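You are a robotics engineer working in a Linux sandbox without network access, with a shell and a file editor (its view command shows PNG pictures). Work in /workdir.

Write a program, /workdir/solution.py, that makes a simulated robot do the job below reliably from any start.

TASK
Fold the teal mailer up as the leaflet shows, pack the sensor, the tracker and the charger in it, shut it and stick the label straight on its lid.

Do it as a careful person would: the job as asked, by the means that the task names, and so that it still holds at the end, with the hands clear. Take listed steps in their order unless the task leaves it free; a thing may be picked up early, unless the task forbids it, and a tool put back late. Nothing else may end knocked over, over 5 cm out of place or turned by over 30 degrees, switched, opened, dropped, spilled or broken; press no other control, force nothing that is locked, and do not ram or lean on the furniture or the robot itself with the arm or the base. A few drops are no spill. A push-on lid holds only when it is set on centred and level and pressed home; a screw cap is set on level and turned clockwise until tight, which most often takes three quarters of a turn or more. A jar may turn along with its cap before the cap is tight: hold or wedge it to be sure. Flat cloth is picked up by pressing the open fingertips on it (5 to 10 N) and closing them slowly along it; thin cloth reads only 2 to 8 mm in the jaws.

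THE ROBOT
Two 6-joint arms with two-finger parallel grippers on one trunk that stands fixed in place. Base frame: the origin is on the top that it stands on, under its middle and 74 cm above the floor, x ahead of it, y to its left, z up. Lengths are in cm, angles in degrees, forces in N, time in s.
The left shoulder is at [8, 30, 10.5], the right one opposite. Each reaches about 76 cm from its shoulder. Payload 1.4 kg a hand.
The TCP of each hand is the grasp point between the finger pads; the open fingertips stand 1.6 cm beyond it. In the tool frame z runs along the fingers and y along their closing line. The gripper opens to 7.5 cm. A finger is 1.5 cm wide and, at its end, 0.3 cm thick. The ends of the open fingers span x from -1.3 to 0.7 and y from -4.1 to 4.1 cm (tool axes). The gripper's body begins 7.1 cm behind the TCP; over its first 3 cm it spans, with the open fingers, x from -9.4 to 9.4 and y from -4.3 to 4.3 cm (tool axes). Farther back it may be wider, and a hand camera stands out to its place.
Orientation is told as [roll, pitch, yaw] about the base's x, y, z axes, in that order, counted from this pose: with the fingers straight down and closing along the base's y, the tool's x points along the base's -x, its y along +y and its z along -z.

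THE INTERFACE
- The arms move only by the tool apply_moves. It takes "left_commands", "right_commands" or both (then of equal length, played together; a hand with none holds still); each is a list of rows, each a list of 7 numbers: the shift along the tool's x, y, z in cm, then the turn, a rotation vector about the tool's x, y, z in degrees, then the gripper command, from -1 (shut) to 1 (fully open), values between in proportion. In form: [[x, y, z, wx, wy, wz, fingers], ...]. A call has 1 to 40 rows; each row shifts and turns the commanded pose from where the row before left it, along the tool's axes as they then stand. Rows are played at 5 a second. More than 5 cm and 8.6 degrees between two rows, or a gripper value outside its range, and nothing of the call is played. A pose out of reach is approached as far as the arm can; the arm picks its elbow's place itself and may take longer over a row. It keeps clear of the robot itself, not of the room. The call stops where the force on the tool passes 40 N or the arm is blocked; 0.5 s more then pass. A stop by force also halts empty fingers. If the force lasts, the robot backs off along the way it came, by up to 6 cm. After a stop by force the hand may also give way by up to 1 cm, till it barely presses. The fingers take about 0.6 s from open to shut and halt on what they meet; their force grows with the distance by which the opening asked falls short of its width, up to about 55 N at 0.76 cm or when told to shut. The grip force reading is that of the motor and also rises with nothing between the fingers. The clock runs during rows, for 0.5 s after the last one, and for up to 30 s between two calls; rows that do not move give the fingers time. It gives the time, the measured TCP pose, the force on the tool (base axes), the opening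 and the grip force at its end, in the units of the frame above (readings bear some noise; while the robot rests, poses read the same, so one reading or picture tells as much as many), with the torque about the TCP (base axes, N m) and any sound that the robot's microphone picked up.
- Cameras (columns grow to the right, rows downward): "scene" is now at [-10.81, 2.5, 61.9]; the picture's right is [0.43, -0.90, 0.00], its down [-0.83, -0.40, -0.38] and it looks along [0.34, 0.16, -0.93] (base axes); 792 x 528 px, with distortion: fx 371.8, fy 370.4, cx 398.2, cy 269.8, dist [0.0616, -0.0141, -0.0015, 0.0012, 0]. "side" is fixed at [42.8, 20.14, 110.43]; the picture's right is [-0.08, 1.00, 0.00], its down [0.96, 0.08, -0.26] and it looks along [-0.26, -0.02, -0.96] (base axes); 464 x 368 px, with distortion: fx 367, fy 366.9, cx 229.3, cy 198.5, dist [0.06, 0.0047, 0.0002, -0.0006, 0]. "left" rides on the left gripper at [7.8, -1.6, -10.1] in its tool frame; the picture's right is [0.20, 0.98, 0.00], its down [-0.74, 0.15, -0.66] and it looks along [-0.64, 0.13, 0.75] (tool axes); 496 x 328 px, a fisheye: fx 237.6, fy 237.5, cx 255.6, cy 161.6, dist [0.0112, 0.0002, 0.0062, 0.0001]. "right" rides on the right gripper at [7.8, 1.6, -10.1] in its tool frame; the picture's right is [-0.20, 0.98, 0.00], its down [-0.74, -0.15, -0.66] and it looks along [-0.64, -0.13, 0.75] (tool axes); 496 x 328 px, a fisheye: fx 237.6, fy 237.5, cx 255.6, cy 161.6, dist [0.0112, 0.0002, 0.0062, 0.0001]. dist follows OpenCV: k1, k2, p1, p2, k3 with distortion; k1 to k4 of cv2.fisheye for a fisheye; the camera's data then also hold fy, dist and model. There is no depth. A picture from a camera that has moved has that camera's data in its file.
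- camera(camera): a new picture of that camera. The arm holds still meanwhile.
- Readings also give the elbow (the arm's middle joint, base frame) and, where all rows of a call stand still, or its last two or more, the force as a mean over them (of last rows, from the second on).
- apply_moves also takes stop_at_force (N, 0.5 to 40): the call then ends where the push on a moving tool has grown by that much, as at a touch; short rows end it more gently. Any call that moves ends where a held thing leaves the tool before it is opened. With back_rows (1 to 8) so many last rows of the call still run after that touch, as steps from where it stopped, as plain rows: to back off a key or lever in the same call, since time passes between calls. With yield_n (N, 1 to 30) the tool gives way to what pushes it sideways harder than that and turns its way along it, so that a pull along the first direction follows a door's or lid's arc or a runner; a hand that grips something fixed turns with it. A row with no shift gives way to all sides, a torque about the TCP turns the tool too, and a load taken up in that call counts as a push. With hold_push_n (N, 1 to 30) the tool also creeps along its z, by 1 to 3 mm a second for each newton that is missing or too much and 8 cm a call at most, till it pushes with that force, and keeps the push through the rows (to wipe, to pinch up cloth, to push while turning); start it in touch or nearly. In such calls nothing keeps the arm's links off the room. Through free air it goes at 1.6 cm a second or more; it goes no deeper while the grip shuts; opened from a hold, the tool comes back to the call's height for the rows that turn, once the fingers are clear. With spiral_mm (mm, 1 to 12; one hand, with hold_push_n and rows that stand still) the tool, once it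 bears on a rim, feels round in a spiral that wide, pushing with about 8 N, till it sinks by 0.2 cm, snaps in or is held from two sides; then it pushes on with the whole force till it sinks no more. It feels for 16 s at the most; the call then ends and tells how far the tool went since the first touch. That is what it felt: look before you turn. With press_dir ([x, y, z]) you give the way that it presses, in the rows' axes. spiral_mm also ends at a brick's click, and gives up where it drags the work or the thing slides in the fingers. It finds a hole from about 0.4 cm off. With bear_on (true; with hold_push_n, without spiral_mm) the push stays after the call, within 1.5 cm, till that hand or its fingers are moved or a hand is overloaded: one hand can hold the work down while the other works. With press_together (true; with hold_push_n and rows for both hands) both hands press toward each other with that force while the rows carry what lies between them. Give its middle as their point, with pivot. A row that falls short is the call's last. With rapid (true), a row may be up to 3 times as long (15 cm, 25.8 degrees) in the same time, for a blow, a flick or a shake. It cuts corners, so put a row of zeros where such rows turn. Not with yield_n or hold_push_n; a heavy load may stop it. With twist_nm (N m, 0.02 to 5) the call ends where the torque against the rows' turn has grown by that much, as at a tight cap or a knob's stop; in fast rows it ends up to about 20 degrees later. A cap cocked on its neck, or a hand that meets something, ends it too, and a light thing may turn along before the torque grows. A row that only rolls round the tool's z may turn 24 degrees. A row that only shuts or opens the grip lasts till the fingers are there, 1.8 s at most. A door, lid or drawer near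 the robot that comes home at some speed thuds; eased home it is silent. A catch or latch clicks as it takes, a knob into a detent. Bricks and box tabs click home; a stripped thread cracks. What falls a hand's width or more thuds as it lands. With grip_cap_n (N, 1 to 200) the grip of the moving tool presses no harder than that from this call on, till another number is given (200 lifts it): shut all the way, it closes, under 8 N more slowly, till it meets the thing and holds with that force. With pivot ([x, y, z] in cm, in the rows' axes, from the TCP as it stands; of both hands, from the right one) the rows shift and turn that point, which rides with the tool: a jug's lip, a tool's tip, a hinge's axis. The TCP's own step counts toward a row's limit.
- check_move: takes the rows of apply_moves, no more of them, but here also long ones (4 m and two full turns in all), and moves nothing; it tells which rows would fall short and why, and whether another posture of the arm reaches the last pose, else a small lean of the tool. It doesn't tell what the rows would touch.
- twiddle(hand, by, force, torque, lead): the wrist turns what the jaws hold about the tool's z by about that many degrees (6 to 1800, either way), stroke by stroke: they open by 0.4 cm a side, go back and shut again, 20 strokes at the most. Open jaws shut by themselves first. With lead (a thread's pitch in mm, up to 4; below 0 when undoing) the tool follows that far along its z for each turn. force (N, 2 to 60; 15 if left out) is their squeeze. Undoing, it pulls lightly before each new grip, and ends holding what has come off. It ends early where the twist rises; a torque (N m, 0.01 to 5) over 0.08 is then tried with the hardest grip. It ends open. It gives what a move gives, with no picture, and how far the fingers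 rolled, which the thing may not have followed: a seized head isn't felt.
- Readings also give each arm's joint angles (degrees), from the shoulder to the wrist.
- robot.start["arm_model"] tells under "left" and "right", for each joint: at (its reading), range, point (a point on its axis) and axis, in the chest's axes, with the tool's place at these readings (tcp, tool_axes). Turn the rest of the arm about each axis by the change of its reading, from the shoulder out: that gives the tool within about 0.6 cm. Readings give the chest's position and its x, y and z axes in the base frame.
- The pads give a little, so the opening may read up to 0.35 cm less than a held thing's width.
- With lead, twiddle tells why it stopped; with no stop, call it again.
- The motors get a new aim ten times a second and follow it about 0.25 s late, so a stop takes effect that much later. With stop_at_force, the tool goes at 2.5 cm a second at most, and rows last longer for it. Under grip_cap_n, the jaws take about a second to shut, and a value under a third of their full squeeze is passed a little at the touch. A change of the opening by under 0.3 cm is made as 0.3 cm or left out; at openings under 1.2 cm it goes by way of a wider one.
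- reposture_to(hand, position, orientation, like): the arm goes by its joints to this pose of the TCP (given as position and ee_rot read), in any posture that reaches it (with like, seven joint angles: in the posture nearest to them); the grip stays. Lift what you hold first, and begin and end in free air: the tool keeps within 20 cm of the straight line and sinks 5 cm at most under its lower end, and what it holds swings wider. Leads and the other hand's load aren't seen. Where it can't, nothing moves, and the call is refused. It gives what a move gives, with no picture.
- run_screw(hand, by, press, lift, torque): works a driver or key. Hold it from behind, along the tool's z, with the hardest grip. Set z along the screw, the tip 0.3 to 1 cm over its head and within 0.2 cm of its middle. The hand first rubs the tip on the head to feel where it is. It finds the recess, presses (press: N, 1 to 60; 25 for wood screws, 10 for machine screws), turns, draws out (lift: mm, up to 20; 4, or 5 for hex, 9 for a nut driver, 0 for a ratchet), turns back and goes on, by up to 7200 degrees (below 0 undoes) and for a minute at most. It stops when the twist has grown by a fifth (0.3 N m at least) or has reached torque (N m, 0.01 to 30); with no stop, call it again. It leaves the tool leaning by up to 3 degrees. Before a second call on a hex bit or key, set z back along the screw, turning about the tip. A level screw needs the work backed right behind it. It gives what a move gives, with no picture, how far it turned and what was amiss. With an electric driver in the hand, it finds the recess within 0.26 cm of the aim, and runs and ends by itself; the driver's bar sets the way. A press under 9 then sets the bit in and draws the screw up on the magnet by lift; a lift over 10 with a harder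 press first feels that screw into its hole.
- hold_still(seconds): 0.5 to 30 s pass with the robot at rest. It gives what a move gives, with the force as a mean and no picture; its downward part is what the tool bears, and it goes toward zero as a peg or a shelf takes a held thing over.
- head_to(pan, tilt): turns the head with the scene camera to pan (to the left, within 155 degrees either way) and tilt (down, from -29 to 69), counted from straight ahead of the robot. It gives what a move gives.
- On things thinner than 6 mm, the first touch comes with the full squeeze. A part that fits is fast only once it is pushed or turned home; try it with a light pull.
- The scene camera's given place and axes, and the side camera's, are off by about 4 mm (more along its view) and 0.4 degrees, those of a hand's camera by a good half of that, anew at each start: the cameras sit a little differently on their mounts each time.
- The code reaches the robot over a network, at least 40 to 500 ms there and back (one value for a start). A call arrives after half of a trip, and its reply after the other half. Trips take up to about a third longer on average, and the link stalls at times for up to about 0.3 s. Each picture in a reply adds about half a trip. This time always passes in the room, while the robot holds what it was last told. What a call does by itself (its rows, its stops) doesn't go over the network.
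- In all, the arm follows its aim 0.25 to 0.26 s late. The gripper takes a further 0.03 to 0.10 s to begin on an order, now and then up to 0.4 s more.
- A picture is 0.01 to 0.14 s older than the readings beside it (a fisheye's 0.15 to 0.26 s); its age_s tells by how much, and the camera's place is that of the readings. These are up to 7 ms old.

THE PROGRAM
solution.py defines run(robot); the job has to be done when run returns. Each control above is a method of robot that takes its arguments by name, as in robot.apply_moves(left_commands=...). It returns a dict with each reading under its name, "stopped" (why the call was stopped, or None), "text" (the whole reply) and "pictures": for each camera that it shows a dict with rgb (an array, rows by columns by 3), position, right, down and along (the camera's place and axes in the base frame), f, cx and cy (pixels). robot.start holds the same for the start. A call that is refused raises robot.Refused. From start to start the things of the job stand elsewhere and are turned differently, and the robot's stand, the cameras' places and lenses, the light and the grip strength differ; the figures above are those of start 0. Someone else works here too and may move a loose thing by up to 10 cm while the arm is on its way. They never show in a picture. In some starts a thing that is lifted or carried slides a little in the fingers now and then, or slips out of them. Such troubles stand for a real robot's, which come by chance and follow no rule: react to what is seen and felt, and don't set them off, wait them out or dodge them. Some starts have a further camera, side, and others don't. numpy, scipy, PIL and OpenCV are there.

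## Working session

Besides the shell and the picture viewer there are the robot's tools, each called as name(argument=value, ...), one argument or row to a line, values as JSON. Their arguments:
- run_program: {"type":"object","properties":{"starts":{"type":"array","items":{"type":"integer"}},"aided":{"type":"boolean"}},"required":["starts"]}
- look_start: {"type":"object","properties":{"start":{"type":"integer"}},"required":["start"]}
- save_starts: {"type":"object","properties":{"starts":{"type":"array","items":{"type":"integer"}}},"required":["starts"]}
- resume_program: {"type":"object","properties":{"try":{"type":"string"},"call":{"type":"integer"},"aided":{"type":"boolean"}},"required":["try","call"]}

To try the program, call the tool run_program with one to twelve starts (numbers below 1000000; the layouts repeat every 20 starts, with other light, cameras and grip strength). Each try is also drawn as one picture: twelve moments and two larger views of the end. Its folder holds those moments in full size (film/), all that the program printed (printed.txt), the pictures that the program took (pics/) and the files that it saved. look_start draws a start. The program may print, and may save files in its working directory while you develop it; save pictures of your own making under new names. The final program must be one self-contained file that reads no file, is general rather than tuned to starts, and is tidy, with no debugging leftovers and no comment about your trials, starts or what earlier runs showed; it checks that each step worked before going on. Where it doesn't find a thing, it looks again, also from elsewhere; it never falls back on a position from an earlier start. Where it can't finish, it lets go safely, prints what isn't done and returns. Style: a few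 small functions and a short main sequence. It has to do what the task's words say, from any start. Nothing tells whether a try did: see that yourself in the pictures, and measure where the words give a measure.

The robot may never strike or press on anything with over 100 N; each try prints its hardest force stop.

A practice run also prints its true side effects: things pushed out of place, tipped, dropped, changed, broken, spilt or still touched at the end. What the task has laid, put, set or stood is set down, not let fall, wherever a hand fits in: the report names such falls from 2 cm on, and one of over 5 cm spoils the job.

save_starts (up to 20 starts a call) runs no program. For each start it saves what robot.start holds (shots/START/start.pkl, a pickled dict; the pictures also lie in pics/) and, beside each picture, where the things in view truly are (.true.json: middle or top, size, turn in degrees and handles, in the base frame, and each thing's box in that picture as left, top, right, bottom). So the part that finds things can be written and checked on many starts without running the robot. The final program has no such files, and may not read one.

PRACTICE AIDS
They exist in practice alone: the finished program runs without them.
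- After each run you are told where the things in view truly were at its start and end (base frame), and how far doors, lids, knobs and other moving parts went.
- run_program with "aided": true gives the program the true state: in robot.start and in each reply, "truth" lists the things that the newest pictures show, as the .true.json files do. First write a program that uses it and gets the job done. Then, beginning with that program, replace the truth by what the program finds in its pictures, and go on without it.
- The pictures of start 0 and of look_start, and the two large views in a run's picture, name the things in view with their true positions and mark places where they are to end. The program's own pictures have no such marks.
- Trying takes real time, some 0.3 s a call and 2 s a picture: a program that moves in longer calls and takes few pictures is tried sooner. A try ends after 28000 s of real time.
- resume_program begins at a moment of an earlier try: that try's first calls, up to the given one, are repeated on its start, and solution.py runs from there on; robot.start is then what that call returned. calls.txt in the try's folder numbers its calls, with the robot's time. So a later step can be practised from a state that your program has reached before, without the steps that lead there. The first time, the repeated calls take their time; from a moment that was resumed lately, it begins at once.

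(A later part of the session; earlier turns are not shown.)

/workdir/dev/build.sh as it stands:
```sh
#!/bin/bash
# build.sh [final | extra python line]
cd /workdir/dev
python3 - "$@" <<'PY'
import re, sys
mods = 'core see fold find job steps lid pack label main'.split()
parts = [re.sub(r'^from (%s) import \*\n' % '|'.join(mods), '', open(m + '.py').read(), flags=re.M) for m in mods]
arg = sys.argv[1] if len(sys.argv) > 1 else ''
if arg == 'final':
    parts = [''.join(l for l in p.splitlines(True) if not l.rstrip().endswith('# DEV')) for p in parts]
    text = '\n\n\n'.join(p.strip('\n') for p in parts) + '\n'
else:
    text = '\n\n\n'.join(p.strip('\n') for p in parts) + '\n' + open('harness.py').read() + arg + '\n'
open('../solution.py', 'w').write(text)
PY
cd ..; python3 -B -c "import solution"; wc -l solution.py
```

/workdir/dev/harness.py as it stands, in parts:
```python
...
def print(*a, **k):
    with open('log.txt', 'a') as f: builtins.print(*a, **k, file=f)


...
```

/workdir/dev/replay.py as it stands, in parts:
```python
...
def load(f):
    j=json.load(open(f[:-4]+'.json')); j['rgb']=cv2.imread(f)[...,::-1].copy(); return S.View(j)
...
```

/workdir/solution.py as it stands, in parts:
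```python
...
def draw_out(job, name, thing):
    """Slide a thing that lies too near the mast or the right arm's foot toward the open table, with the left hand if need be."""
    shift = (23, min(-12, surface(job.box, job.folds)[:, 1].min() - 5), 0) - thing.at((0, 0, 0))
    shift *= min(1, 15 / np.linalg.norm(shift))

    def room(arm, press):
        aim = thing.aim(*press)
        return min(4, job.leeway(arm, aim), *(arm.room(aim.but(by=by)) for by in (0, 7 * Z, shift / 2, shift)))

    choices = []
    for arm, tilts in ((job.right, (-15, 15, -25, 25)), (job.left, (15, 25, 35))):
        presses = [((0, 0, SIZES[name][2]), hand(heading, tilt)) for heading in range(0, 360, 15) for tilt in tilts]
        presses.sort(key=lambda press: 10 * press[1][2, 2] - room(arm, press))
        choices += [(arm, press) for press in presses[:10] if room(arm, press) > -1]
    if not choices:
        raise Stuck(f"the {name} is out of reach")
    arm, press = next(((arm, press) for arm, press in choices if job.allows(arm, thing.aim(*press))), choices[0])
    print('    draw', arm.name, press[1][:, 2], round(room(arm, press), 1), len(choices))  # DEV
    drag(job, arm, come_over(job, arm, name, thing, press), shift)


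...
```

```bash
cd /workdir; cat dev/core.py
```

```text
import re
from contextlib import suppress

import cv2
import numpy as np
from scipy.ndimage import map_coordinates
from scipy.optimize import least_squares
from scipy.spatial import cKDTree
from scipy.spatial.transform import Rotation

X, Y, Z = np.eye(3)
DOWN = np.diag([-1.0, 1.0, -1.0])
TIP = np.array([-0.15, 0.0, 1.6])
JOINTS = [0, 1, 3, 4, 5, 6]
STIFFNESS = np.array([80.0, 80.0, 80.0, 10.0, 10.0, 10.0])
FRICTION = np.radians([0.35, 0.85, 0.95, 0.8, 0.9, 0.8])
SAG = np.radians([0, 0.003, 0.008, 0.04, 0.075, 0.02])
OPEN = 7.5
HULL = np.array([(x, y * s, z) for s in (-1, 1) for x, y, z in
                 [(9.4, 2.9, -11.3), (9.4, 2.9, -14.1), (-9.4, 4.3, -7.2), (0.8, 4.3, -7.2), (-7.7, 3.3, -19.0)]])
BALLS = np.array([(8.0, 1.7, -12.8, 1.9), (3.4, 1.0, -11.7, 1.7), (-4.3, 0, -12.0, 3.0), (-4.3, 0, -16.3, 3.1),
                  (-6.5, 0, -20.4, 3.8)] + [(x, y, -8.2, 1.7) for x in (-8.5, -4.3, 0.0) for y in (-4.6, 0, 4.6)])
FINGER = np.array([(0, 0, -0.8, 0.9), (-0.7, 0, -2.6, 1.4), (-2.0, 0, -4.5, 2.3)])
LINKS = np.maximum(0, 1 - np.abs(np.r_[4, np.linspace(3, 1, 15), 0][:, None] - np.arange(6)))
UPPER_ARM = 8
MAST = np.array([(0, 0, 0), (-10.8, 0, 62)])


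class Stuck(Exception):
    """A step could not be done."""


def unit(v):
    v = np.asarray(v, float)
    return v / np.linalg.norm(v)


def spin(w):
    return cv2.Rodrigues(np.asarray(w, float))[0]


def turn(axis, degrees):
    return spin(unit(axis) * np.radians(degrees))


def turn_of(R):
    return cv2.Rodrigues(R)[0].ravel()


def off_segment(points, a, b):
    share = np.clip(np.sum((points - a) * (b - a), -1) / np.sum((b - a) ** 2, -1), 0, 1)
    return np.linalg.norm(points - a - share[..., None] * (b - a), axis=-1)


def off_leaflet(points):
    """Distance from the part of the table behind the mast, where the leaflet stands."""
    return np.hypot(np.maximum(0, points[..., 0] + 11), np.maximum(0, -8 - points[..., 1]))


def hand(yaw, tilt=0.0, roll=0.0):
    """Tool axes: heading, fingers tilted toward the heading, then leaned to its left."""
    return turn(Z, yaw) @ turn(X, roll) @ turn(Y, -tilt) @ DOWN


def pointing(along, camera):
    """Tool axes with the fingers along one direction and the camera's side toward another."""
    z = unit(along)
    y = unit(np.cross(z, camera))
    return np.c_[np.cross(y, z), y, z]


class Aim:
    """Where the fingertips should be, with the opening and the force they should exert."""

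    def __init__(self, p, R, gap=0.0, force=(0, 0, 0)):
        self.p, self.R, self.gap, self.force = np.asarray(p, float), R, gap, np.asarray(force, float)

    def but(self, by=(0, 0, 0), **changes):
        fields = {"p": self.p + by, "R": self.R, "gap": self.gap, "force": self.force}
        return Aim(**{**fields, **changes})

    def toward(self, other, t):
        R = spin(turn_of(other.R @ self.R.T) * t) @ self.R
        return Aim(self.p + (other.p - self.p) * t, R, self.gap + (other.gap - self.gap) * t,
                   self.force + (other.force - self.force) * t)


class Arm:
    """Kinematics of one arm, with the joint zero errors and the friction of its soft joints."""

    def __init__(self, start, name):
        model, chest = start["arm_model"][name], np.array([0.0, 0.0, 10.5])
        self.name, self.side = name, 1 if name == "left" else -1
        self.home = np.radians(model["at"])[JOINTS]
        self.limits = np.radians(model["range"])[JOINTS]
        self.points = np.array(model["point"])[JOINTS] + chest
        self.axes = np.array([unit(model["axis"][j]) for j in JOINTS])
        self.crosses = np.cross(np.eye(3), self.axes[:, None])
        self.tool = Rotation.from_matrix(np.array(model["tool_axes"]).T).as_matrix()
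        self.tip = np.array(model["tcp"]) + chest + self.tool @ TIP
        self.zero, self.mount, self.base = np.zeros(6), np.zeros(6), np.zeros(3)
        self.trim, self.way = np.zeros(6), np.zeros(6)
        self.read(start)
        self.sent, self.goal, self.aim = self.told, self.bent(), Aim(*self.pose(), OPEN)

    def chain(self, q):
        """Fingertip, tool axes, joint places and joint axes for one set of joint angles or a stack of them."""
        R, t, points, axes = np.eye(3), np.zeros(3), [], []
        for point, axis, cross, angle in zip(self.points, self.axes, self.crosses, np.moveaxis(q - self.home, -1, 0)):
            turned = R @ (np.eye(3) + np.multiply.outer(np.sin(angle), cross) + np.multiply.outer(1 - np.cos(angle), cross @ cross))
            t, R = t + (R - turned) @ point, turned
            points.append(R @ point + t)
            axes.append(R @ axis)
        return R @ self.tip + t, R @ self.tool, np.stack(points, -2), np.stack(axes, -2)

    def forward(self, q):
        p, R, points, axes = self.chain(q)
        return p, R, np.vstack([np.cross(axes, p - points).T, 15 * axes.T])

    def balls(self, q, gap=0.0):
        """Centres and radii of balls that fill the hand and, after these, the arm from its wrist to its foot."""
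        p, R, points, _ = self.chain(q)
        held = np.vstack([BALLS * (1, -self.side, 1, 1), FINGER + (0, gap / 2, 0, 0), FINGER - (0, gap / 2, 0, 0)])
        centres = [p[..., None, :] + held[:, :3] @ np.swapaxes(R, -1, -2), LINKS @ points]
        return np.concatenate(centres, -2), np.r_[held[:, 3], np.full(len(LINKS), 4.5)]

    def body(self):
        """Balls that cover the whole arm as it stands, with its foot and plate."""
        centres, radii = self.balls(self.bent(), self.gap)
        return np.vstack([centres, self.points[0] * (1, 1, 0) + [-7 * self.side * Y, Z, 9 * self.side * Y]]), np.r_[radii, 3, 4.5, 6]

    def clearance(self, q):
        """How far the hand keeps from its own arm, the mast and the leaflet."""
        (centres, radii), points = self.balls(q), self.chain(q)[2][..., None, :]
        centres, radii, foot = centres[..., :-len(LINKS), :], radii[:-len(LINKS)], self.points[0]
        gaps = [off_segment(centres, foot - 10 * Z, foot + 5.5 * Z) - 5, off_segment(centres, points[..., 1, :, :], points[..., 2, :, :]) - 4.8,
                off_segment(centres, *MAST) - 3.3, np.linalg.norm(centres + 3 * Z, axis=-1) - 7.5, off_leaflet(centres)]
        return (np.min(gaps, 0) - radii).min(-1)

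    def inverse(self, p, R, q, margin=0.0):
        low, high = (self.limits + self.zero[:, None] + np.radians([margin, -margin])).T
        for _ in range(60):
            at, axes, jacobian = self.forward(q)
            error = np.r_[p - at, 15 * turn_of(R @ axes.T)]
            if np.linalg.norm(error) < 0.005:
                break
            weight = np.array([1, 1, 1, 0.3, 0.3, 0.3])
            free = np.ones(6)
            for _ in range(2):
                J = jacobian * weight[:, None] * free
                step = J.T @ np.linalg.solve(J @ J.T + 0.05 * np.eye(6), error * weight)
                free = free * ~(((q <= low) & (step < 0)) | ((q >= high) & (step > 0)))
            if np.abs(step).max() < 1e-4:
                break
            q = np.clip(q + step * min(1, 0.3 / np.abs(step).max()), low, high)
        return q, np.linalg.norm(error)

    def read(self, reply):
        self.q = np.radians(reply[self.name + "_joint angles"])[JOINTS]
        R = Rotation.from_euler("xyz", reply[self.name + "_ee_rot"], degrees=True).as_matrix() @ DOWN
        self.told = (np.array(reply[self.name + "_position"]) + R @ TIP, R)
        self.gap = reply[self.name + "_gripper_width"]
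        self.force = np.array(reply[self.name + "_ft_force"])  # DEV

    def laden(self):
        return self.aim.gap == 0 and self.gap > 3

    def sag(self, q):
        """How far the weight of the hand bends each joint beyond what its motor reads."""
        _, R, jacobian = self.forward(q)
        return -SAG * (jacobian[2] + np.cross(-11 * R[:, 2], Z) @ jacobian[3:] / 15)

    def bent(self):
        return self.q + self.zero + self.sag(self.q)

    def pose(self):
        p, R, _ = self.forward(self.bent())
        return p + self.base, R

    def solve(self, aim, margin=1.5):
        return self.inverse(aim.p - self.base, aim.R, self.goal, margin)

    def posture(self, aim, margin=3.0):
        """Joint angles for an aim, wherever the arm is now, and by how much they miss it."""
        seed = self.home.copy()
        seed[0] = self.axes[0, 2] * np.arctan2(*(aim.p - 12 * aim.R[:, 2] - self.points[0])[1::-1])
        seed[5] -= self.axes[5] @ self.tool[:, 2] * turn_of(aim.R.T @ self.forward(seed)[1])[2]
        return self.inverse(aim.p - self.base, aim.R, seed, margin)

    def room(self, aim):
        """The hand's clearance at an aim; there is none if it does not get there or meets the table."""
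        q, miss = self.posture(aim)
        return -np.inf if miss > 0.1 or (aim.p + HULL @ aim.R.T)[:, 2].min() < 0.7 else self.clearance(q)

    def reaches(self, aims, room=0.7):
        return all(self.room(aim) > room for aim in aims)

    def swing(self, aim, obstacles):
        """Joint angles on the way to an aim, by three way points that are bred until the path keeps clear and a load keeps low."""
        end, gap, tree, dice = self.posture(aim)[0], max(aim.gap, self.gap), cKDTree(obstacles), np.random.default_rng(0)

        def paths(vias, count):
            knots = np.linspace(self.goal, end, 5) + np.pad(vias, ((0, 0), (1, 1), (0, 0)))
            blend = np.maximum(0, 1 - np.abs(np.linspace(0, 4, count + 1)[:, None] - np.arange(5)))
            return np.clip(blend @ knots, *(self.limits + self.zero[:, None] + np.radians([3, -3])).T)

        def costs(qs):
            centres, radii = self.balls(qs, gap)
            centres, radii = centres[..., :-UPPER_ARM, :] + self.base, radii[:-UPPER_ARM]
            rooms = np.min([tree.query(centres, distance_upper_bound=8)[0], centres[..., 2], off_leaflet(centres) - 3], 0) - radii
            moved = np.linalg.norm(np.gradient(centres, axis=1), axis=-1)
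            crowded = (np.maximum(0, 3.5 - rooms) ** 3 * moved).sum(-1) + 5 * np.maximum(0, 3 - self.clearance(qs)) ** 3 * moved.mean(-1)
            if self.laden():
                tips = self.chain(qs)[0][..., ::2]
                crowded += (np.maximum(0, tips - np.maximum(tips[:, :1], tips[:, -1:]) - 1.5) ** 2).sum(-1) * 20 * moved.mean(-1)
            return crowded.sum(1) + 8 * np.linalg.norm(np.diff(qs, axis=1), axis=-1).sum(1)

        high = self.posture(Aim((42, 30 * self.side, 30), hand(0, 40)))[0]
        bulge = (high - np.linspace(self.goal, end, 5)[1:4]) * (0, 1, 1, 1, 1, 0)
        vias = np.multiply.outer(np.linspace(0, 1.2, 7), bulge)
        for spread in np.geomspace(0.25, 0.04, 9):
            best = vias[np.argsort(costs(paths(vias, 32)))[:4]]
            vias = np.vstack([best, np.repeat(best, 9, 0) + dice.normal(0, spread, (36, 3, 6)) * (dice.random((36, 3, 6)) < 0.4)])
        return paths(best[:1], 4 * int(np.degrees(np.abs(end - self.goal).max()) / 24 + 2))[0, 1:]

    def resync(self):
        """Go on from where the arm stands, after the robot has set its command there."""
        self.sent, self.goal, self.aim = self.told, self.bent(), Aim(*self.pose(), self.aim.gap)

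    def command(self, aim):
        """The pose to send so that the hand comes to lie at the aim and exerts its force."""
        goal, _ = self.solve(aim)
        self.worst = max(getattr(self, 'worst', 0), self.solve(aim)[1])  # DEV
        self.way = np.clip(self.way + (goal - self.goal) / np.radians(0.15), -1, 1)
        self.goal, self.aim = goal, aim
        load = self.forward(goal)[2][:3].T @ aim.force / 100 / STIFFNESS
        q = goal - self.zero - self.sag(goal) + self.way * FRICTION + self.trim + load
        self.cmd = q  # DEV
        return self.forward(np.clip(q, *(self.limits + np.radians([0.3, -0.3])).T))[:2]

    def row(self, pose, share):
        """The row that takes the command by this share of its way to the pose."""
        (p0, R0), (p1, R1) = self.sent, pose
        R = R0 @ spin(turn_of(R0.T @ R1) * share)
        self.sent = (p0 - R0 @ TIP) * (1 - share) + (p1 - R1 @ TIP) * share + R @ TIP, R
        return row_between((p0, R0), self.sent, self.aim.gap)


def row_between(a, b, gap):
    shift = a[1].T @ (b[0] - b[1] @ TIP - a[0]) + TIP
    return np.r_[shift, np.degrees(turn_of(a[1].T @ b[1])), np.clip(2 * gap / OPEN - 1, -1, 1)].tolist()


def steps(a, b, stride, swing):
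    return int(np.ceil(max(1e-6, np.linalg.norm(a[0] - b[0]) / stride, np.degrees(np.linalg.norm(turn_of(a[1].T @ b[1]))) / swing)))


class Rig:
    """Both arms and their motion."""

    def __init__(self, robot):
        self.robot, self.clicks = robot, 0
        self.arms = self.left, self.right = Arm(robot.start, "left"), Arm(robot.start, "right")

    def obstacles(self):
        """Points that a swinging hand keeps away from."""
        return np.vstack([np.linspace(*MAST, 30) + 3.3 * way for way in (X, Y, -X, -Y)])

    def note(self, reply):
        """Take in a reply's readings, and tell why the call was cut short, if it was."""
        self.clicks += str(reply.get("heard")).count("click")
        short = " ".join(f"{name}: {reply[name]}" for name in reply if "out of reach" in name)
        for arm in self.arms:
            arm.read(reply)
            if reply["stopped"]:
                arm.resync()
            elif f"{arm.name} hand" in short:
                self.anchor(arm, reply)
        return reply["stopped"] or short

    def wait(self, seconds):
        self.note(self.robot.hold_still(seconds=seconds))

    def anchor(self, arm, reply):
        """Tell an arm whose command is not known to stay where this reply shows it."""
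        position, orientation, like = (reply[f"{arm.name}_{reading}"] for reading in ("position", "ee_rot", "joint angles"))
        with suppress(self.robot.Refused):
            self.robot.reposture_to(hand=arm.name, position=position, orientation=orientation, like=like)
        arm.read(reply)
        arm.resync()

    def play(self, ticks):
        """Send the arms through these aims, a row or more for each; tells how many were begun, and what cut it."""
        rows = []
        for count, tick in enumerate(ticks, 1):
            poses = {arm: arm.command(aim) for arm, aim in tick.items()}
            for left in range(max(steps(arm.sent, pose, 4.6, 8.5) for arm, pose in poses.items()), 0, -1):
                rows.append((count, {arm: (arm.row(pose, 1 / left), arm.sent, arm.goal, arm.aim) for arm, pose in poses.items()}))
        for arm in ticks[0]:  # DEV
            if arm.worst > 0.3: print('     ? IK', arm.name, round(arm.worst, 1), np.degrees(arm.goal).round())  # DEV
            arm.worst = 0  # DEV
        for first in range(0, len(rows), 40):
            chunk = rows[first:first + 40]
            try:
                reply = self.robot.apply_moves(**{f"{arm.name}_commands": [row[arm][0] for _, row in chunk] for arm in ticks[0]})
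            except self.robot.Refused as why:
                print('  REFUSED', why, [(a.name, np.round([row[a][0] for _, row in chunk], 2).tolist()) for a in ticks[0]])  # DEV
                reply = self.robot.hold_still(seconds=0.5)
                for arm in self.arms:
                    self.anchor(arm, reply)
                off = [sum(np.linalg.norm(arm.aim.p - state[3].p) for arm, state in states.items()) for _, states in chunk]
                return chunk[np.argmin(off)][0], f"the call broke off: {why}"
            last = re.search(r"row (\d+)", reply["stopped"] or " ".join(reply[name] for name in reply if "out of reach" in name))
            begun, states = chunk[min(int(last[1]), len(chunk)) - 1 if last else -1]
            for arm, state in states.items():
                _, arm.sent, arm.goal, arm.aim = state
            cut = self.note(reply)
            if cut:
                return begun, cut
        return len(ticks), None

    def move(self, paths, speed=15.0, rest=0):
        """Lead each arm through its list of aims, in step with the other, at speed cm/s."""
        paths = {arm: [arm.aim] + (path if isinstance(path, list) else [path]) for arm, path in paths.items()}
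        pressing = {arm: arm.aim for arm in self.arms if arm.aim.force.any()}
        ticks = []
        for k in range(1, max(map(len, paths.values()))):
            legs = {arm: (path[min(k - 1, len(path) - 1)], path[min(k, len(path) - 1)]) for arm, path in paths.items()}
            count = max(max(steps((a.p, a.R), (b.p, b.R), speed / 5, 7.0), int(np.linalg.norm(b.force - a.force) / 4)) for a, b in legs.values())
            ticks += [{arm: a.toward(b, i / count) for arm, (a, b) in legs.items()} for i in range(1, count + 1)]
        ticks += ticks[-1:] * rest
        for cuts in range(9):
            begun, cut = self.play(ticks)
            if not cut or ("out of reach" in cut and begun == len(ticks)):
                return
            if not re.search("left the tool|out of reach|broke off", cut):
                break
            ticks = [{**pressing, **tick} for tick in ticks[min(begun + cuts // 3, len(ticks) - 1):]]
        raise Stuck(f"the arm was held up ({cut})")

    def travel(self, aims, tolerance=0.5):
        """Swing the arms by their joints to these aims."""
        others = [centres + radii[:, None] * way for centres, radii in (arm.body() for arm in self.arms if arm not in aims) for way in (X, Y, Z, -X, -Y, -Z)]
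        swings = {arm: arm.swing(aim, np.vstack([self.obstacles(), *others])) for arm, aim in aims.items()}
        for arm in aims:
            arm.trim = np.zeros(6)
        self.move({arm: [Aim(p + arm.base, R, aims[arm].gap) for p, R, _ in map(arm.forward, qs)] for arm, qs in swings.items()}, 20, 1)
        self.settle(list(aims), tolerance, 2)

    def leeway(self, arm, aim):
        """How far an arm at this aim keeps from the other one."""
        other = self.right if arm is self.left else self.left
        (centres, radii), (others, sizes) = arm.balls(arm.posture(aim)[0]), other.balls(other.bent())
        return (np.linalg.norm(centres[:, None] - others, axis=-1) - radii[:, None] - sizes).min()

    def allows(self, arm, aim):
        """Whether the robot's own guard lets the hand come down to an aim and stray a little about it."""
        strays = [aim.but(by=by) for by in (7 * Z, -0.5 * Z, X, Y, -X, -Y)]
        qs = [*np.linspace(arm.goal, arm.posture(strays[0])[0], 7)[1:-1], *(arm.posture(stray)[0] for stray in strays)]
        poses = [arm.sent] + [arm.forward(q - arm.zero - arm.sag(q))[:2] for q in qs]
        rows = [row_between(a, b, aim.gap) for a, b in zip(poses, poses[1:])]
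        short = re.search(r"short: row ([\d, ]+)", self.robot.check_move(**{f"{arm.name}_commands": rows})["text"])
        return not short or int(short[1].split(",")[-1]) <= 5

    def guide(self, arm, aims, speed=8.0, drift=(0, 0, 0)):
        """Go through the aims one by one, making up for the lag, but not where the hand presses hard."""
        for aim in aims:
            self.move({arm: aim.but(by=drift)}, speed)
            lag = aim.p - arm.pose()[0]
            if np.linalg.norm(aim.force) > 7:
                lag -= unit(aim.force) * (unit(aim.force) @ lag)
            drift = np.clip(drift + 0.7 * lag, -2.5, 2.5)
        return drift

    def settle(self, arms, tolerance=0.2, tries=3):
        """In free air, trim the commands until the joints stand at their goals."""
        for _ in range(tries):
            off = [arm for arm in arms if np.linalg.norm(arm.forward(arm.bent())[0] - arm.forward(arm.goal)[0]) > tolerance]
            if not off:
                return
            for arm in off:
                error = arm.goal - arm.bent()
                short = (error * arm.way > 0) | (np.abs(error) < np.radians(0.15))
                arm.trim = np.clip(arm.trim + np.where(short, error, 0.5 * error), -0.02, 0.02)
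                arm.way = np.where(short, arm.way, np.sign(error))
            self.move({arm: arm.aim for arm in off}, rest=1)

    def lift(self, *arms, by=8.0, gap=None):
        """Take the force off and go straight up."""
        loose = {arm: arm.aim.but(force=(0, 0, 0), gap=arm.aim.gap if gap is None else gap) for arm in arms}
        self.move({arm: [aim, aim, aim.but(by=by * Z)] for arm, aim in loose.items()})

    def aside(self, *arms):
        """Take the hands out of the way and out of the picture."""
        for _ in range(3):
            aims = {arm: Aim((33, 34 * arm.side, 13), hand(0, 10), arm.aim.gap) for arm in arms or self.arms}
            aims = {arm: aim for arm, aim in aims.items() if np.linalg.norm(arm.aim.p - aim.p) > 1}
            if not aims:
                return
            with suppress(Stuck):
                self.travel(aims, np.inf)

    def let_go(self):
        """Set down what a hand carries, loosen the grips and draw back from the work."""
        for arm in self.arms:
            here = Aim(*arm.pose(), arm.aim.gap)
            if arm.laden():
                here = here.but(p=(*here.p[:2], 0.7))
            loose = here.but(gap=min(OPEN, arm.gap + 2))
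            back = loose.but(by=-3 * loose.R[:, 2])
            if here.p[2] < 12.5 or arm.aim.force.any():
                with suppress(Stuck):
                    self.move({arm: [here, loose, loose, loose, back, back.but(by=max(2, 10 - back.p[2]) * Z)]}, speed=8)
```

```bash
cd /workdir; python3 - <<'E'
import pickle
for r in ('050_start27/ck_1_2','049_start24/ck_1_2','058_start100/ck_1_1'):
    s=pickle.load(open(f'runs/{r}.pkl','rb'))
    print(r,s[:3],sorted(s[3]), sorted(s[3]['left']))
E
sed -n 58,68p runs/050_start27/calls.txt | cut -c1-160; sed -n 56,64p runs/049_start24/calls.txt | cut -c1-160; grep -n "def drag" -A22 dev/steps.py
```

```text
050_start27/ck_1_2 (1, 2, 54) ['TRUE', 'box', 'captive', 'clicks', 'depth', 'edge', 'feeder', 'folds', 'has_side', 'k', 'left', 'pan', 'right', 'scene_error', 'skip', 'step'] ['__class__', 'aim', 'axes', 'base', 'cmd', 'crosses', 'force', 'gap', 'goal', 'home', 'limits', 'mount', 'name', 'points', 'q', 'sent', 'side', 'tip', 'told', 'tool', 'trim', 'way', 'worst', 'zero']
049_start24/ck_1_2 (1, 2, 53) ['TRUE', 'box', 'captive', 'clicks', 'depth', 'edge', 'feeder', 'folds', 'has_side', 'k', 'left', 'pan', 'right', 'scene_error', 'skip', 'step'] ['__class__', 'aim', 'axes', 'base', 'cmd', 'crosses', 'force', 'gap', 'goal', 'home', 'limits', 'mount', 'name', 'points', 'q', 'sent', 'side', 'tip', 'told', 'tool', 'trim', 'way', 'worst', 'zero']
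058_start100/ck_1_1 (1, 1, 35) ['TRUE', 'box', 'captive', 'clicks', 'depth', 'edge', 'feeder', 'folds', 'has_side', 'k', 'left', 'pan', 'right', 'scene_error', 'skip', 'step', 'strokes'] ['__class__', 'aim', 'axes', 'base', 'cmd', 'crosses', 'force', 'gap', 'goal', 'home', 'limits', 'mount', 'name', 'points', 'q', 'sent', 'side', 'tip', 'told', 'tool', 'trim', 'way', 'worst', 'zero']
58 123.9 s camera
59 126.3 s apply_moves
60 127.6 s apply_moves
61 132.3 s apply_moves
62 134.1 s apply_moves
63 138.6 s apply_moves
64 138.9 s camera
65 140.7 s camera
66 149.1 s apply_moves
67 149.4 s camera
68 156.7 s apply_moves
56 109.9 s camera
57 111.9 s apply_moves
58 116.4 s apply_moves
59 118.1 s apply_moves
60 122.4 s apply_moves
61 122.6 s camera
62 123.2 s camera
63 131.3 s apply_moves
64 131.5 s camera
33:def drag(job, arm, press, shift):
34-    """Press on what lies under this aim and slide it along."""
35-    push = 2.5 * unit(shift) - 6 * Z
36-    job.move({arm: pressing(press, 6) + [press.but(force=push), press.but(by=shift, force=push)]}, 6, rest=1)
37-    show(job, arm)  # DEV
38-    job.lift(arm)
39-
40-
41-def slide_to_edge(job):
42-    """Slide the flat blank until its front wall juts out over the table's edge."""
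43-    def wanted():
44-        box = job.box
45-        return np.array([job.edge - 7 + 0.06 * abs(box.yaw) - box.x, 14 + 0.15 * max(box.yaw, 0) - box.y, 0])
46-
47-    def slide():
48-        arm, shift = job.right, wanted() * min(1.65, 16 / np.linalg.norm(wanted()))
49-        ahead = Aim(job.box.at((-5, 0, 0.3)) + 4 * unit(shift), hand(70, 15), 4.5)
50-        above, press, _ = first_reached(arm, ([aim.but(by=6 * Z), aim, aim.but(by=shift)] for y in (0, 3, 6, 9) for aim in [ahead.but(by=-y * Y)]), 2)
51-        job.hover({arm: above})
52-        drag(job, arm, press, shift)
53-        job.box = Frame(*(job.box.at((0, 0, 0)) + 0.6 * shift)[:2], job.box.yaw)
54-
55-    def there():
```

```bash
cd /workdir/dev; ./build.sh 'LAST=(1,3); FORCE="050_start27/ck_1_2"'; tail -2 ../solution.py
```

```text
1850 solution.py
LAST, BREAK, SPY, SPOIL, FORCE = (99, 0), [], None, [], None
LAST=(1,3); FORCE="050_start27/ck_1_2"
```

resume_program(
  try="050_start27",
  call=63,
  aided=true,
)

```text
start 27: the program ran to its end; ended at 280 s after 70 calls; force stops 0; side effects: none; picture: runs/062_start27/film.png
truly, at the start (base frame, cm): teal mailer middle [17.1, 16.6, 0.2], turned 87.0 degrees; sensor middle [26.5, -7.6, 0.9], turned 92.0 degrees; teal mailer inside top [16.7, 16.6, 0.3], turned 87.0 degrees; tracker middle [15.0, -15.1, 0.9], turned 79.0 degrees; charger middle [0.7, -12.3, 0.9], turned 131.0 degrees; label middle [10.2, 59.8, 7.5], turned 126.0 degrees; teal mailer right front ear middle [26.5, 28.0, 0.2], turned to -0.0 degrees (shut 90.0, open 0.0); teal mailer front wall middle [25.9, 16.0, 0.2], turned to 0.0 degrees (shut 90.0, open 0.0); teal mailer right outer wall middle [17.9, 29.5, 0.2], turned to -0.0 degrees (shut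 90.0, open 0.0); teal mailer right wall top middle [18.1, 33.0, 0.2], turned to 0.0 degrees (shut 90.0, open 0.0); teal mailer right inner wall middle [18.3, 36.4, 0.2], turned to 0.0 degrees (shut 90.0, open 0.0); teal mailer left front ear middle [25.1, 4.1, 0.2], turned to -0.0 degrees (shut 90.0, open 0.0); teal mailer right back ear middle [9.2, 29.0, 0.2], turned to 0.0 degrees (shut 90.0, open 0.0); teal mailer back wall middle [8.3, 17.1, 0.2], turned to -0.0 degrees (shut 90.0, open 0.0); teal mailer left outer wall middle [16.4, 3.6, 0.2], turned to -0.0 degrees (shut 90.0, open 0.0); teal mailer left inner wall middle [16.0, -3.3, 0.2], turned to 0.0 degrees (shut 90.0, open 0.0)
truly, at the end (base frame, cm): teal mailer middle [17.1, 16.6, 0.2], turned 87.0 degrees; sensor middle [21.1, -32.2, 0.9], turned -79.0 degrees; teal mailer inside top [16.7, 16.6, 0.3], turned 87.0 degrees; tracker middle [29.7, -35.2, 0.9], turned -1.0 degrees; charger middle [29.7, -28.1, 0.9], turned 1.0 degrees; label middle [10.2, 59.8, 7.5], turned 126.0 degrees; teal mailer right front ear middle [26.5, 28.0, 0.2], turned to -0.0 degrees (shut 90.0, open 0.0); teal mailer right inner wall middle [18.3, 36.4, 0.2], turned to 0.0 degrees (shut 90.0, open 0.0); teal mailer right wall top middle [18.1, 33.0, 0.2], turned to 0.0 degrees (shut 90.0, open 0.0); teal mailer right outer wall middle [17.9, 29.5, 0.2], turned to -0.0 degrees (shut 90.0, open 0.0); teal mailer front wall middle [25.9, 16.0, 0.2], turned to 0.0 degrees (shut 90.0, open 0.0); teal mailer right back ear middle [9.2, 29.0, 0.2], turned to 0.0 degrees (shut 90.0, open 0.0); teal mailer back wall middle [8.3, 17.1, 0.2], turned to -0.0 degrees (shut 90.0, open 0.0); teal mailer left front ear middle [25.1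, 4.1, 0.2], turned to -0.0 degrees (shut 90.0, open 0.0); teal mailer right lid wing middle [0.3, 28.6, 0.2], turned to 0.0 degrees (shut 90.0, open 0.0); label feeder middle [6.9, 57.5, 3.8], turned 126.0 degrees
truly, parts that move: teal mailer right front ear turns from 90 (shut) to 0 (open) degrees: -0 at the start, -0 to -0 on the way, -0 at the end; teal mailer front wall turns from 90 (shut) to 0 (open) degrees: 0 at the start, 0 to 0 on the way, 0 at the end; teal mailer right outer wall turns from 90 (shut) to 0 (open) degrees: -0 at the start, -0 to -0 on the way, -0 at the end; teal mailer right wall top turns from 90 (shut) to 0 (open) degrees: 0 at the start, 0 to 0 on the way, 0 at the end; teal mailer right inner wall turns from 90 (shut) to 0 (open) degrees: 0 at the start, 0 to 0 on the way, 0 at the end; teal mailer left front ear turns from 90 (shut) to 0 (open) degrees: -0 at the start, -0 to -0 on the way, -0 at the end; teal mailer right back ear turns from 90 (shut) to 0 (open) degrees: 0 at the start, 0 to 0 on the way, 0 at the end; teal mailer back wall turns from 90 (shut) to 0 (open) degrees: -0 at the start, -0 to -0 on the way, -0 at the end
```

```bash
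cd /workdir; cut -c1-200 runs/062_start27/log.txt
```

```text
  F 57 charger scene [ -5.9 -17.6 135. ] err [-0.1  0.9  1. ] z 0.9 tilt 0 
    draw right [ 0.    0.26 -0.97] 2.8 20
  SLOW 59 travel 97
  F 60 charger right [ -5.5 -18.1 132.2] err [ 0.3  0.4 -1.8] z 0.9 tilt 0 
    63 161.9  r aim [  9.2 -15.2   1.8] err [0.2 0.8 0. ] [ 1. -0. -0.] F [-5. -2.  6.] w 0.0
  l 66 168.1 [21.4, 21.4, 21.4, 21.4] [17.2 17.  -3.6] err [ 0.1  0.4 -0.6]
  F 67 charger scene [  8.6 -14.4 131.3] err [-0.3  0.5 -2.7] z 0.9 tilt 0 
  AGAIN 2 the charger lies in the way
  F 68 charger scene [  8.6 -14.4 130.8] err [-0.3  0.5 -3.2] z 0.9 tilt 0 
  F 71 charger right [  9.  -14.6 133.1] err [ 0.1  0.3 -0.9] z 0.9 tilt 0 
     ! 72 182.6 right hand out of reach, a: row 2 (row 2: the arm would meet the robot's body; short by 1.5 cm and 1.0 degrees)
     ! 74 185.2 right hand out of reach, a: row 1 (row 1: the arm would meet the robot's body; short by 3.2 cm and 3.0 degrees)
     ! 76 187.3 right hand out of reach, a: row 1 (row 1: the arm would meet the robot's body; short by 3.2 cm and 2.0 degrees)
     ! 78 189.4 right hand out of reach, a: row 1 (row 1: the arm would meet the robot's body; short by 1.8 cm and 1.0 degrees)
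     ! 80 191.5 right hand out of reach, a: row 1 (row 1: the arm would meet the robot's body; short by 3.0 cm and 2.0 degrees)
     ! 82 193.6 right hand out of reach, a: row 1 (row 1: the arm would meet the robot's body; short by 2.1 cm and 1.0 degrees)
     ! 84 195.7 right hand out of reach, a: row 1 (row 1: the arm would meet the robot's body; short by 2.8 cm and 1.0 degrees)
     ! 86 198.4 right hand out of reach, a: row 1 (row 1: the arm would meet the robot's body; short by 2.6 cm and 1.0 degrees)
    88 201.1 charger r aim [  9.  -14.6   0.5] err [-0.2 -1.1  1.2] [-3.  0. -1.] F [-4. -1. 20.] w 0.0
Starting this step again: the charger is not in the fingers.
  l 92 210.6 [21.5, 21.5, 21.5, 21.5] [17.2 17.  -3.7] err [ 0.1  0.4 -0.7]
  AGAIN 3 the charger lies in the way
  F 93 charger scene [  8.7 -14.4 133. ] err [-0.2  0.5 -1. ] z 0.9 tilt 0 
    draw right [ 0.13  0.22 -0.97] 4 20
  F 98 charger right [  8.9 -14.8 132.7] err [-0.   0.1 -1.3] z 0.9 tilt 0 
    101 229.9  r aim [ 23.2 -12.4   1.8] err [ 0.9  0.7 -0.1] [ 1. -3. -0.] F [-6. -2.  4.] w 0.0
     ? IK right 0.4 [35. 16. 94. 83. 84. 21.]
  l 104 235.4 [21.5, 21.5, 21.6, 21.5] [17.2 17.  -3.6] err [ 0.1  0.4 -0.6]
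  F 105 charger scene [ 23.6 -11.2 133.7] err [-0.3  0.4 -0.3] z 0.9 tilt 0 
  AGAIN 4 the charger lies in the way
  F 106 charger scene [ 23.6 -11.2 134.3] err [-0.3  0.4  0.3] z 0.9 tilt 0 
  F 109 charger right [ 24.  -11.6 133.3] err [ 0.1 -0.  -0.7] z 0.9 tilt 0 
    112 254.1 charger r aim [ 24.  -11.6   0.5] err [ 0.   0.  -0.1] [-0. -0. -0.] F [-1. -2.  4.] w 4.34
    119 268.6 down r aim [ 29.5 -28.    0.5] err [-0.4  0.1 -0.1] [-0.  1.  0.] F [-1. -1. 10.] w 4.34
  l 122 274.8 [21.3, 21.3, 21.3, 21.3] [17.2 17.  -3.7] err [ 0.1  0.4 -0.7]
  F 123 charger scene [ 29.3 -27.4   0.3] err [-0.4  0.7 -0.7] z 0.9 tilt 0 
== 1.3 the charger lies in the way call 124 t 279.8 cpu 25
```

View /workdir/runs/062_start27/film.png

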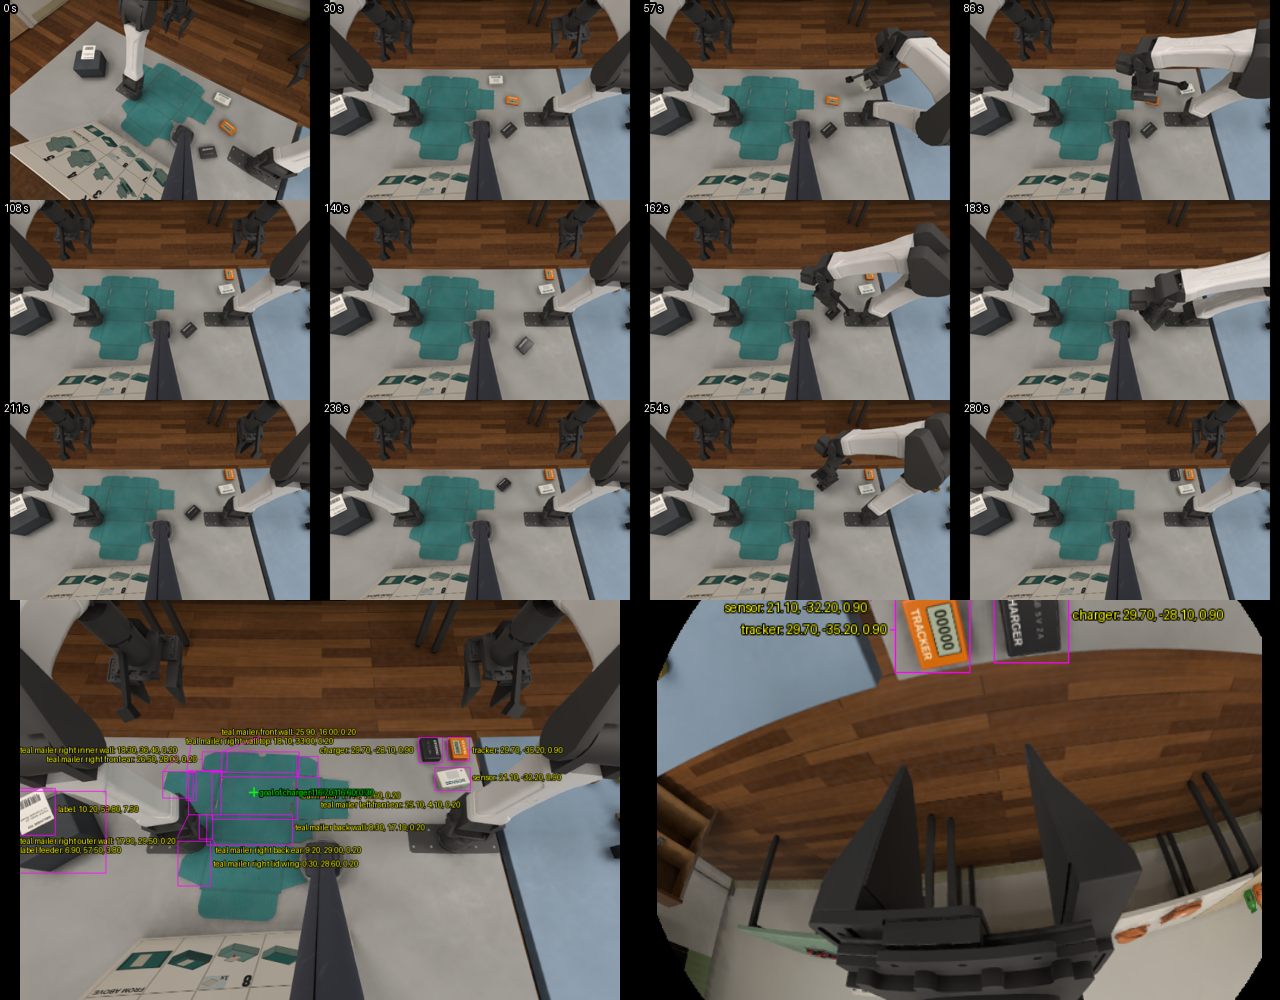

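```bash
cd /workdir/dev; ./build.sh 'LAST=(1,3); FORCE="049_start24/ck_1_2"'
```

```text
1850 solution.py
```

resume_program(
  try="049_start24",
  call=60,
  aided=true,
)

```text
start 24: the program ran to its end; ended at 186 s after 34 calls; force stops 0; side effects: none; picture: runs/063_start24/film.png
truly, at the start (base frame, cm): teal mailer middle [22.8, 17.2, 0.2], turned 83.0 degrees; sensor middle [26.7, -13.6, 0.9], turned 115.0 degrees; teal mailer inside top [22.4, 17.3, 0.3], turned 83.0 degrees; tracker middle [13.5, -13.5, 0.9], turned 80.0 degrees; charger middle [4.4, -9.0, 0.9], turned 90.0 degrees; label middle [-1.4, 56.8, 7.5], turned 100.0 degrees; teal mailer right front ear middle [32.9, 28.0, 0.2], turned to -0.0 degrees (shut 90.0, open 0.0); teal mailer right outer wall middle [24.4, 30.1, 0.2], turned to -0.0 degrees (shut 90.0, open 0.0); teal mailer front wall middle [31.5, 16.1, 0.2], turned to 0.0 degrees (shut 90.0, open 0.0); teal mailer right wall top middle [24.8, 33.6, 0.2], turned to 0.0 degrees (shut 90.0, open 0.0); teal mailer right inner wall middle [25.3, 37.0, 0.2], turned to 0.0 degrees (shut 90.0, open 0.0); teal mailer right back ear middle [15.7, 30.2, 0.2], turned to 0.0 degrees (shut 90.0, open 0.0); teal mailer left front ear middle [29.9, 4.2, 0.2], turned to -0.0 degrees (shut 90.0, open 0.0); teal mailer back wall middle [14.0, 18.3, 0.2], turned to -0.0 degrees (shut 90.0, open 0.0); teal mailer left outer wall middle [21.1, 4.3, 0.2], turned to -0.0 degrees (shut 90.0, open 0.0); teal mailer right lid wing middle [6.8, 30.4, 0.2], turned to 0.0 degrees (shut 90.0, open 0.0)
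truly, at the end (base frame, cm): teal mailer middle [22.8, 17.2, 0.2], turned 83.0 degrees; sensor middle [21.3, -32.3, 0.9], turned -82.0 degrees; teal mailer inside top [22.4, 17.3, 0.3], turned 83.0 degrees; tracker middle [30.3, -34.9, 0.9], turned 0.0 degrees; charger middle [29.9, -27.7, 0.9], turned 1.0 degrees; label middle [-1.4, 56.8, 7.5], turned 100.0 degrees; teal mailer right front ear middle [32.9, 28.0, 0.2], turned to -0.0 degrees (shut 90.0, open 0.0); teal mailer right inner wall middle [25.3, 37.0, 0.2], turned to 0.0 degrees (shut 90.0, open 0.0); teal mailer right wall top middle [24.8, 33.6, 0.2], turned to 0.0 degrees (shut 90.0, open 0.0); teal mailer right outer wall middle [24.4, 30.1, 0.2], turned to -0.0 degrees (shut 90.0, open 0.0); teal mailer right back ear middle [15.7, 30.2, 0.2], turned to 0.0 degrees (shut 90.0, open 0.0); teal mailer front wall middle [31.5, 16.1, 0.2], turned to 0.0 degrees (shut 90.0, open 0.0); teal mailer back wall middle [14.0, 18.3, 0.2], turned to -0.0 degrees (shut 90.0, open 0.0); teal mailer right lid wing middle [6.8, 30.4, 0.2], turned to 0.0 degrees (shut 90.0, open 0.0); teal mailer left front ear middle [29.9, 4.2, 0.2], turned to -0.0 degrees (shut 90.0, open 0.0); teal mailer lid middle [5.5, 19.4, 0.2], turned to -0.0 degrees (shut 90.0, open 0.0)
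truly, parts that move: teal mailer right front ear turns from 90 (shut) to 0 (open) degrees: -0 at the start, -0 to -0 on the way, -0 at the end; teal mailer right outer wall turns from 90 (shut) to 0 (open) degrees: -0 at the start, -0 to -0 on the way, -0 at the end; teal mailer front wall turns from 90 (shut) to 0 (open) degrees: 0 at the start, 0 to 0 on the way, 0 at the end; teal mailer right wall top turns from 90 (shut) to 0 (open) degrees: 0 at the start, 0 to 0 on the way, 0 at the end; teal mailer right inner wall turns from 90 (shut) to 0 (open) degrees: 0 at the start, 0 to 0 on the way, 0 at the end; teal mailer right back ear turns from 90 (shut) to 0 (open) degrees: 0 at the start, 0 to 0 on the way, 0 at the end; teal mailer left front ear turns from 90 (shut) to 0 (open) degrees: -0 at the start, -0 to -0 on the way, -0 at the end; teal mailer back wall turns from 90 (shut) to 0 (open) degrees: -0 at the start, -0 to -0 on the way, -0 at the end
```

```bash
cd /workdir; cut -c1-200 runs/063_start24/log.txt
```

```text
  F 56 charger scene [  2.7 -18.2  88.4] err [ 0.2 -0.2 -4.6] z 0.9 tilt 0 
    draw right [-0.22  0.13 -0.97] 2.3 20
  SLOW 58 travel 104
  F 59 charger right None true [2.5, -18.0, 0.9] 93.0 z 0.9 tilt 0 
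     ! 60 135.1 right hand out of reach, a: row 2 (row 2: the arm would meet the robot's body; short by 0.8 cm and 0.0 degrees)
    65 144.2  r aim [ 17.1 -13.8   1.8] err [ 0.7  0.6 -0.1] [ 1. -1.  1.] F [-4. -3.  5.] w 0.0
  l 68 150.2 [1.2] [22.9 17.1 -7.4] err [ 0.1 -0.1 -0.4]
  F 69 charger scene [ 17.4 -12.9  93.1] err [-0.  -0.2  0.1] z 0.9 tilt 0 
  AGAIN 2 the charger lies in the way
  F 70 charger scene [ 17.4 -12.9  93. ] err [-0.  -0.2 -0. ] z 0.9 tilt 0 
  F 73 charger right [ 17.6 -13.1  97.3] err [ 0.2 -0.4  4.3] z 0.9 tilt 0 
    77 167.7 charger r aim [ 17.6 -13.1   0.5] err [ 0.1  0.  -0. ] [-0. -0.  0.] F [-2.  0.  4.] w 4.32
    82 177.4 down r aim [ 29.7 -28.    0.5] err [-0.3  0.2 -0.1] [1. 0. 1.] F [1. 1. 5.] w 4.32
  l 85 182.4 [1.3] [22.9 17.1 -7.4] err [ 0.1 -0.1 -0.4]
  F 86 charger scene [ 29.9 -27.9  -0. ] err [-0.  -0.2 -1. ] z 0.9 tilt 0 
== 1.3 the charger lies in the way call 87 t 186.4 cpu 12
```

```bash
cd /workdir; sed -i 's/for arm, tilts in ((job.right, (-15, 15, -25, 25)), (job.left, (15, 25, 35))):/for arm, tilts in ((job.left, (15, 25, 35)),):/' solution.py; grep -n "for arm, tilts in" solution.py
```

```text
1408:    for arm, tilts in ((job.left, (15, 25, 35)),):
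```

resume_program(
  try="049_start24",
  call=60,
  aided=true,
)

```text
start 24: the program ran to its end; ended at 201 s after 48 calls; force stops 0; side effects: none; picture: runs/064_start24/film.png
truly, at the start (base frame, cm): teal mailer middle [22.8, 17.2, 0.2], turned 83.0 degrees; sensor middle [26.7, -13.6, 0.9], turned 115.0 degrees; teal mailer inside top [22.4, 17.3, 0.3], turned 83.0 degrees; tracker middle [13.5, -13.5, 0.9], turned 80.0 degrees; charger middle [4.4, -9.0, 0.9], turned 90.0 degrees; label middle [-1.4, 56.8, 7.5], turned 100.0 degrees; teal mailer right front ear middle [32.9, 28.0, 0.2], turned to -0.0 degrees (shut 90.0, open 0.0); teal mailer right outer wall middle [24.4, 30.1, 0.2], turned to -0.0 degrees (shut 90.0, open 0.0); teal mailer front wall middle [31.5, 16.1, 0.2], turned to 0.0 degrees (shut 90.0, open 0.0); teal mailer right wall top middle [24.8, 33.6, 0.2], turned to 0.0 degrees (shut 90.0, open 0.0); teal mailer right inner wall middle [25.3, 37.0, 0.2], turned to 0.0 degrees (shut 90.0, open 0.0); teal mailer right back ear middle [15.7, 30.2, 0.2], turned to 0.0 degrees (shut 90.0, open 0.0); teal mailer left front ear middle [29.9, 4.2, 0.2], turned to -0.0 degrees (shut 90.0, open 0.0); teal mailer back wall middle [14.0, 18.3, 0.2], turned to -0.0 degrees (shut 90.0, open 0.0); teal mailer left outer wall middle [21.1, 4.3, 0.2], turned to -0.0 degrees (shut 90.0, open 0.0); teal mailer right lid wing middle [6.8, 30.4, 0.2], turned to 0.0 degrees (shut 90.0, open 0.0)
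truly, at the end (base frame, cm): teal mailer middle [22.8, 17.2, 0.2], turned 83.0 degrees; sensor middle [21.3, -32.3, 0.9], turned -82.0 degrees; teal mailer inside top [22.4, 17.3, 0.3], turned 83.0 degrees; tracker middle [30.3, -34.9, 0.9], turned 0.0 degrees; charger middle [30.7, -27.9, 0.9], turned -1.0 degrees; label middle [-1.4, 56.8, 7.5], turned 100.0 degrees; teal mailer right front ear middle [32.9, 28.0, 0.2], turned to -0.0 degrees (shut 90.0, open 0.0); teal mailer right wall top middle [24.8, 33.6, 0.2], turned to 0.0 degrees (shut 90.0, open 0.0); teal mailer right inner wall middle [25.3, 37.0, 0.2], turned to 0.0 degrees (shut 90.0, open 0.0); teal mailer right outer wall middle [24.4, 30.1, 0.2], turned to -0.0 degrees (shut 90.0, open 0.0); teal mailer right back ear middle [15.7, 30.2, 0.2], turned to 0.0 degrees (shut 90.0, open 0.0); teal mailer front wall middle [31.5, 16.1, 0.2], turned to 0.0 degrees (shut 90.0, open 0.0); teal mailer back wall middle [14.0, 18.3, 0.2], turned to -0.0 degrees (shut 90.0, open 0.0); teal mailer right lid wing middle [6.8, 30.4, 0.2], turned to 0.0 degrees (shut 90.0, open 0.0); teal mailer left front ear middle [29.9, 4.2, 0.2], turned to -0.0 degrees (shut 90.0, open 0.0); teal mailer lid middle [5.5, 19.4, 0.2], turned to -0.0 degrees (shut 90.0, open 0.0)
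truly, parts that move: teal mailer right front ear turns from 90 (shut) to 0 (open) degrees: -0 at the start, -0 to -0 on the way, -0 at the end; teal mailer right outer wall turns from 90 (shut) to 0 (open) degrees: -0 at the start, -0 to -0 on the way, -0 at the end; teal mailer front wall turns from 90 (shut) to 0 (open) degrees: 0 at the start, 0 to 0 on the way, 0 at the end; teal mailer right wall top turns from 90 (shut) to 0 (open) degrees: 0 at the start, 0 to 0 on the way, 0 at the end; teal mailer right inner wall turns from 90 (shut) to 0 (open) degrees: 0 at the start, 0 to 0 on the way, 0 at the end; teal mailer right back ear turns from 90 (shut) to 0 (open) degrees: 0 at the start, 0 to 0 on the way, 0 at the end; teal mailer left front ear turns from 90 (shut) to 0 (open) degrees: -0 at the start, -0 to -0 on the way, -0 at the end; teal mailer back wall turns from 90 (shut) to 0 (open) degrees: -0 at the start, -0 to -0 on the way, -0 at the end
```

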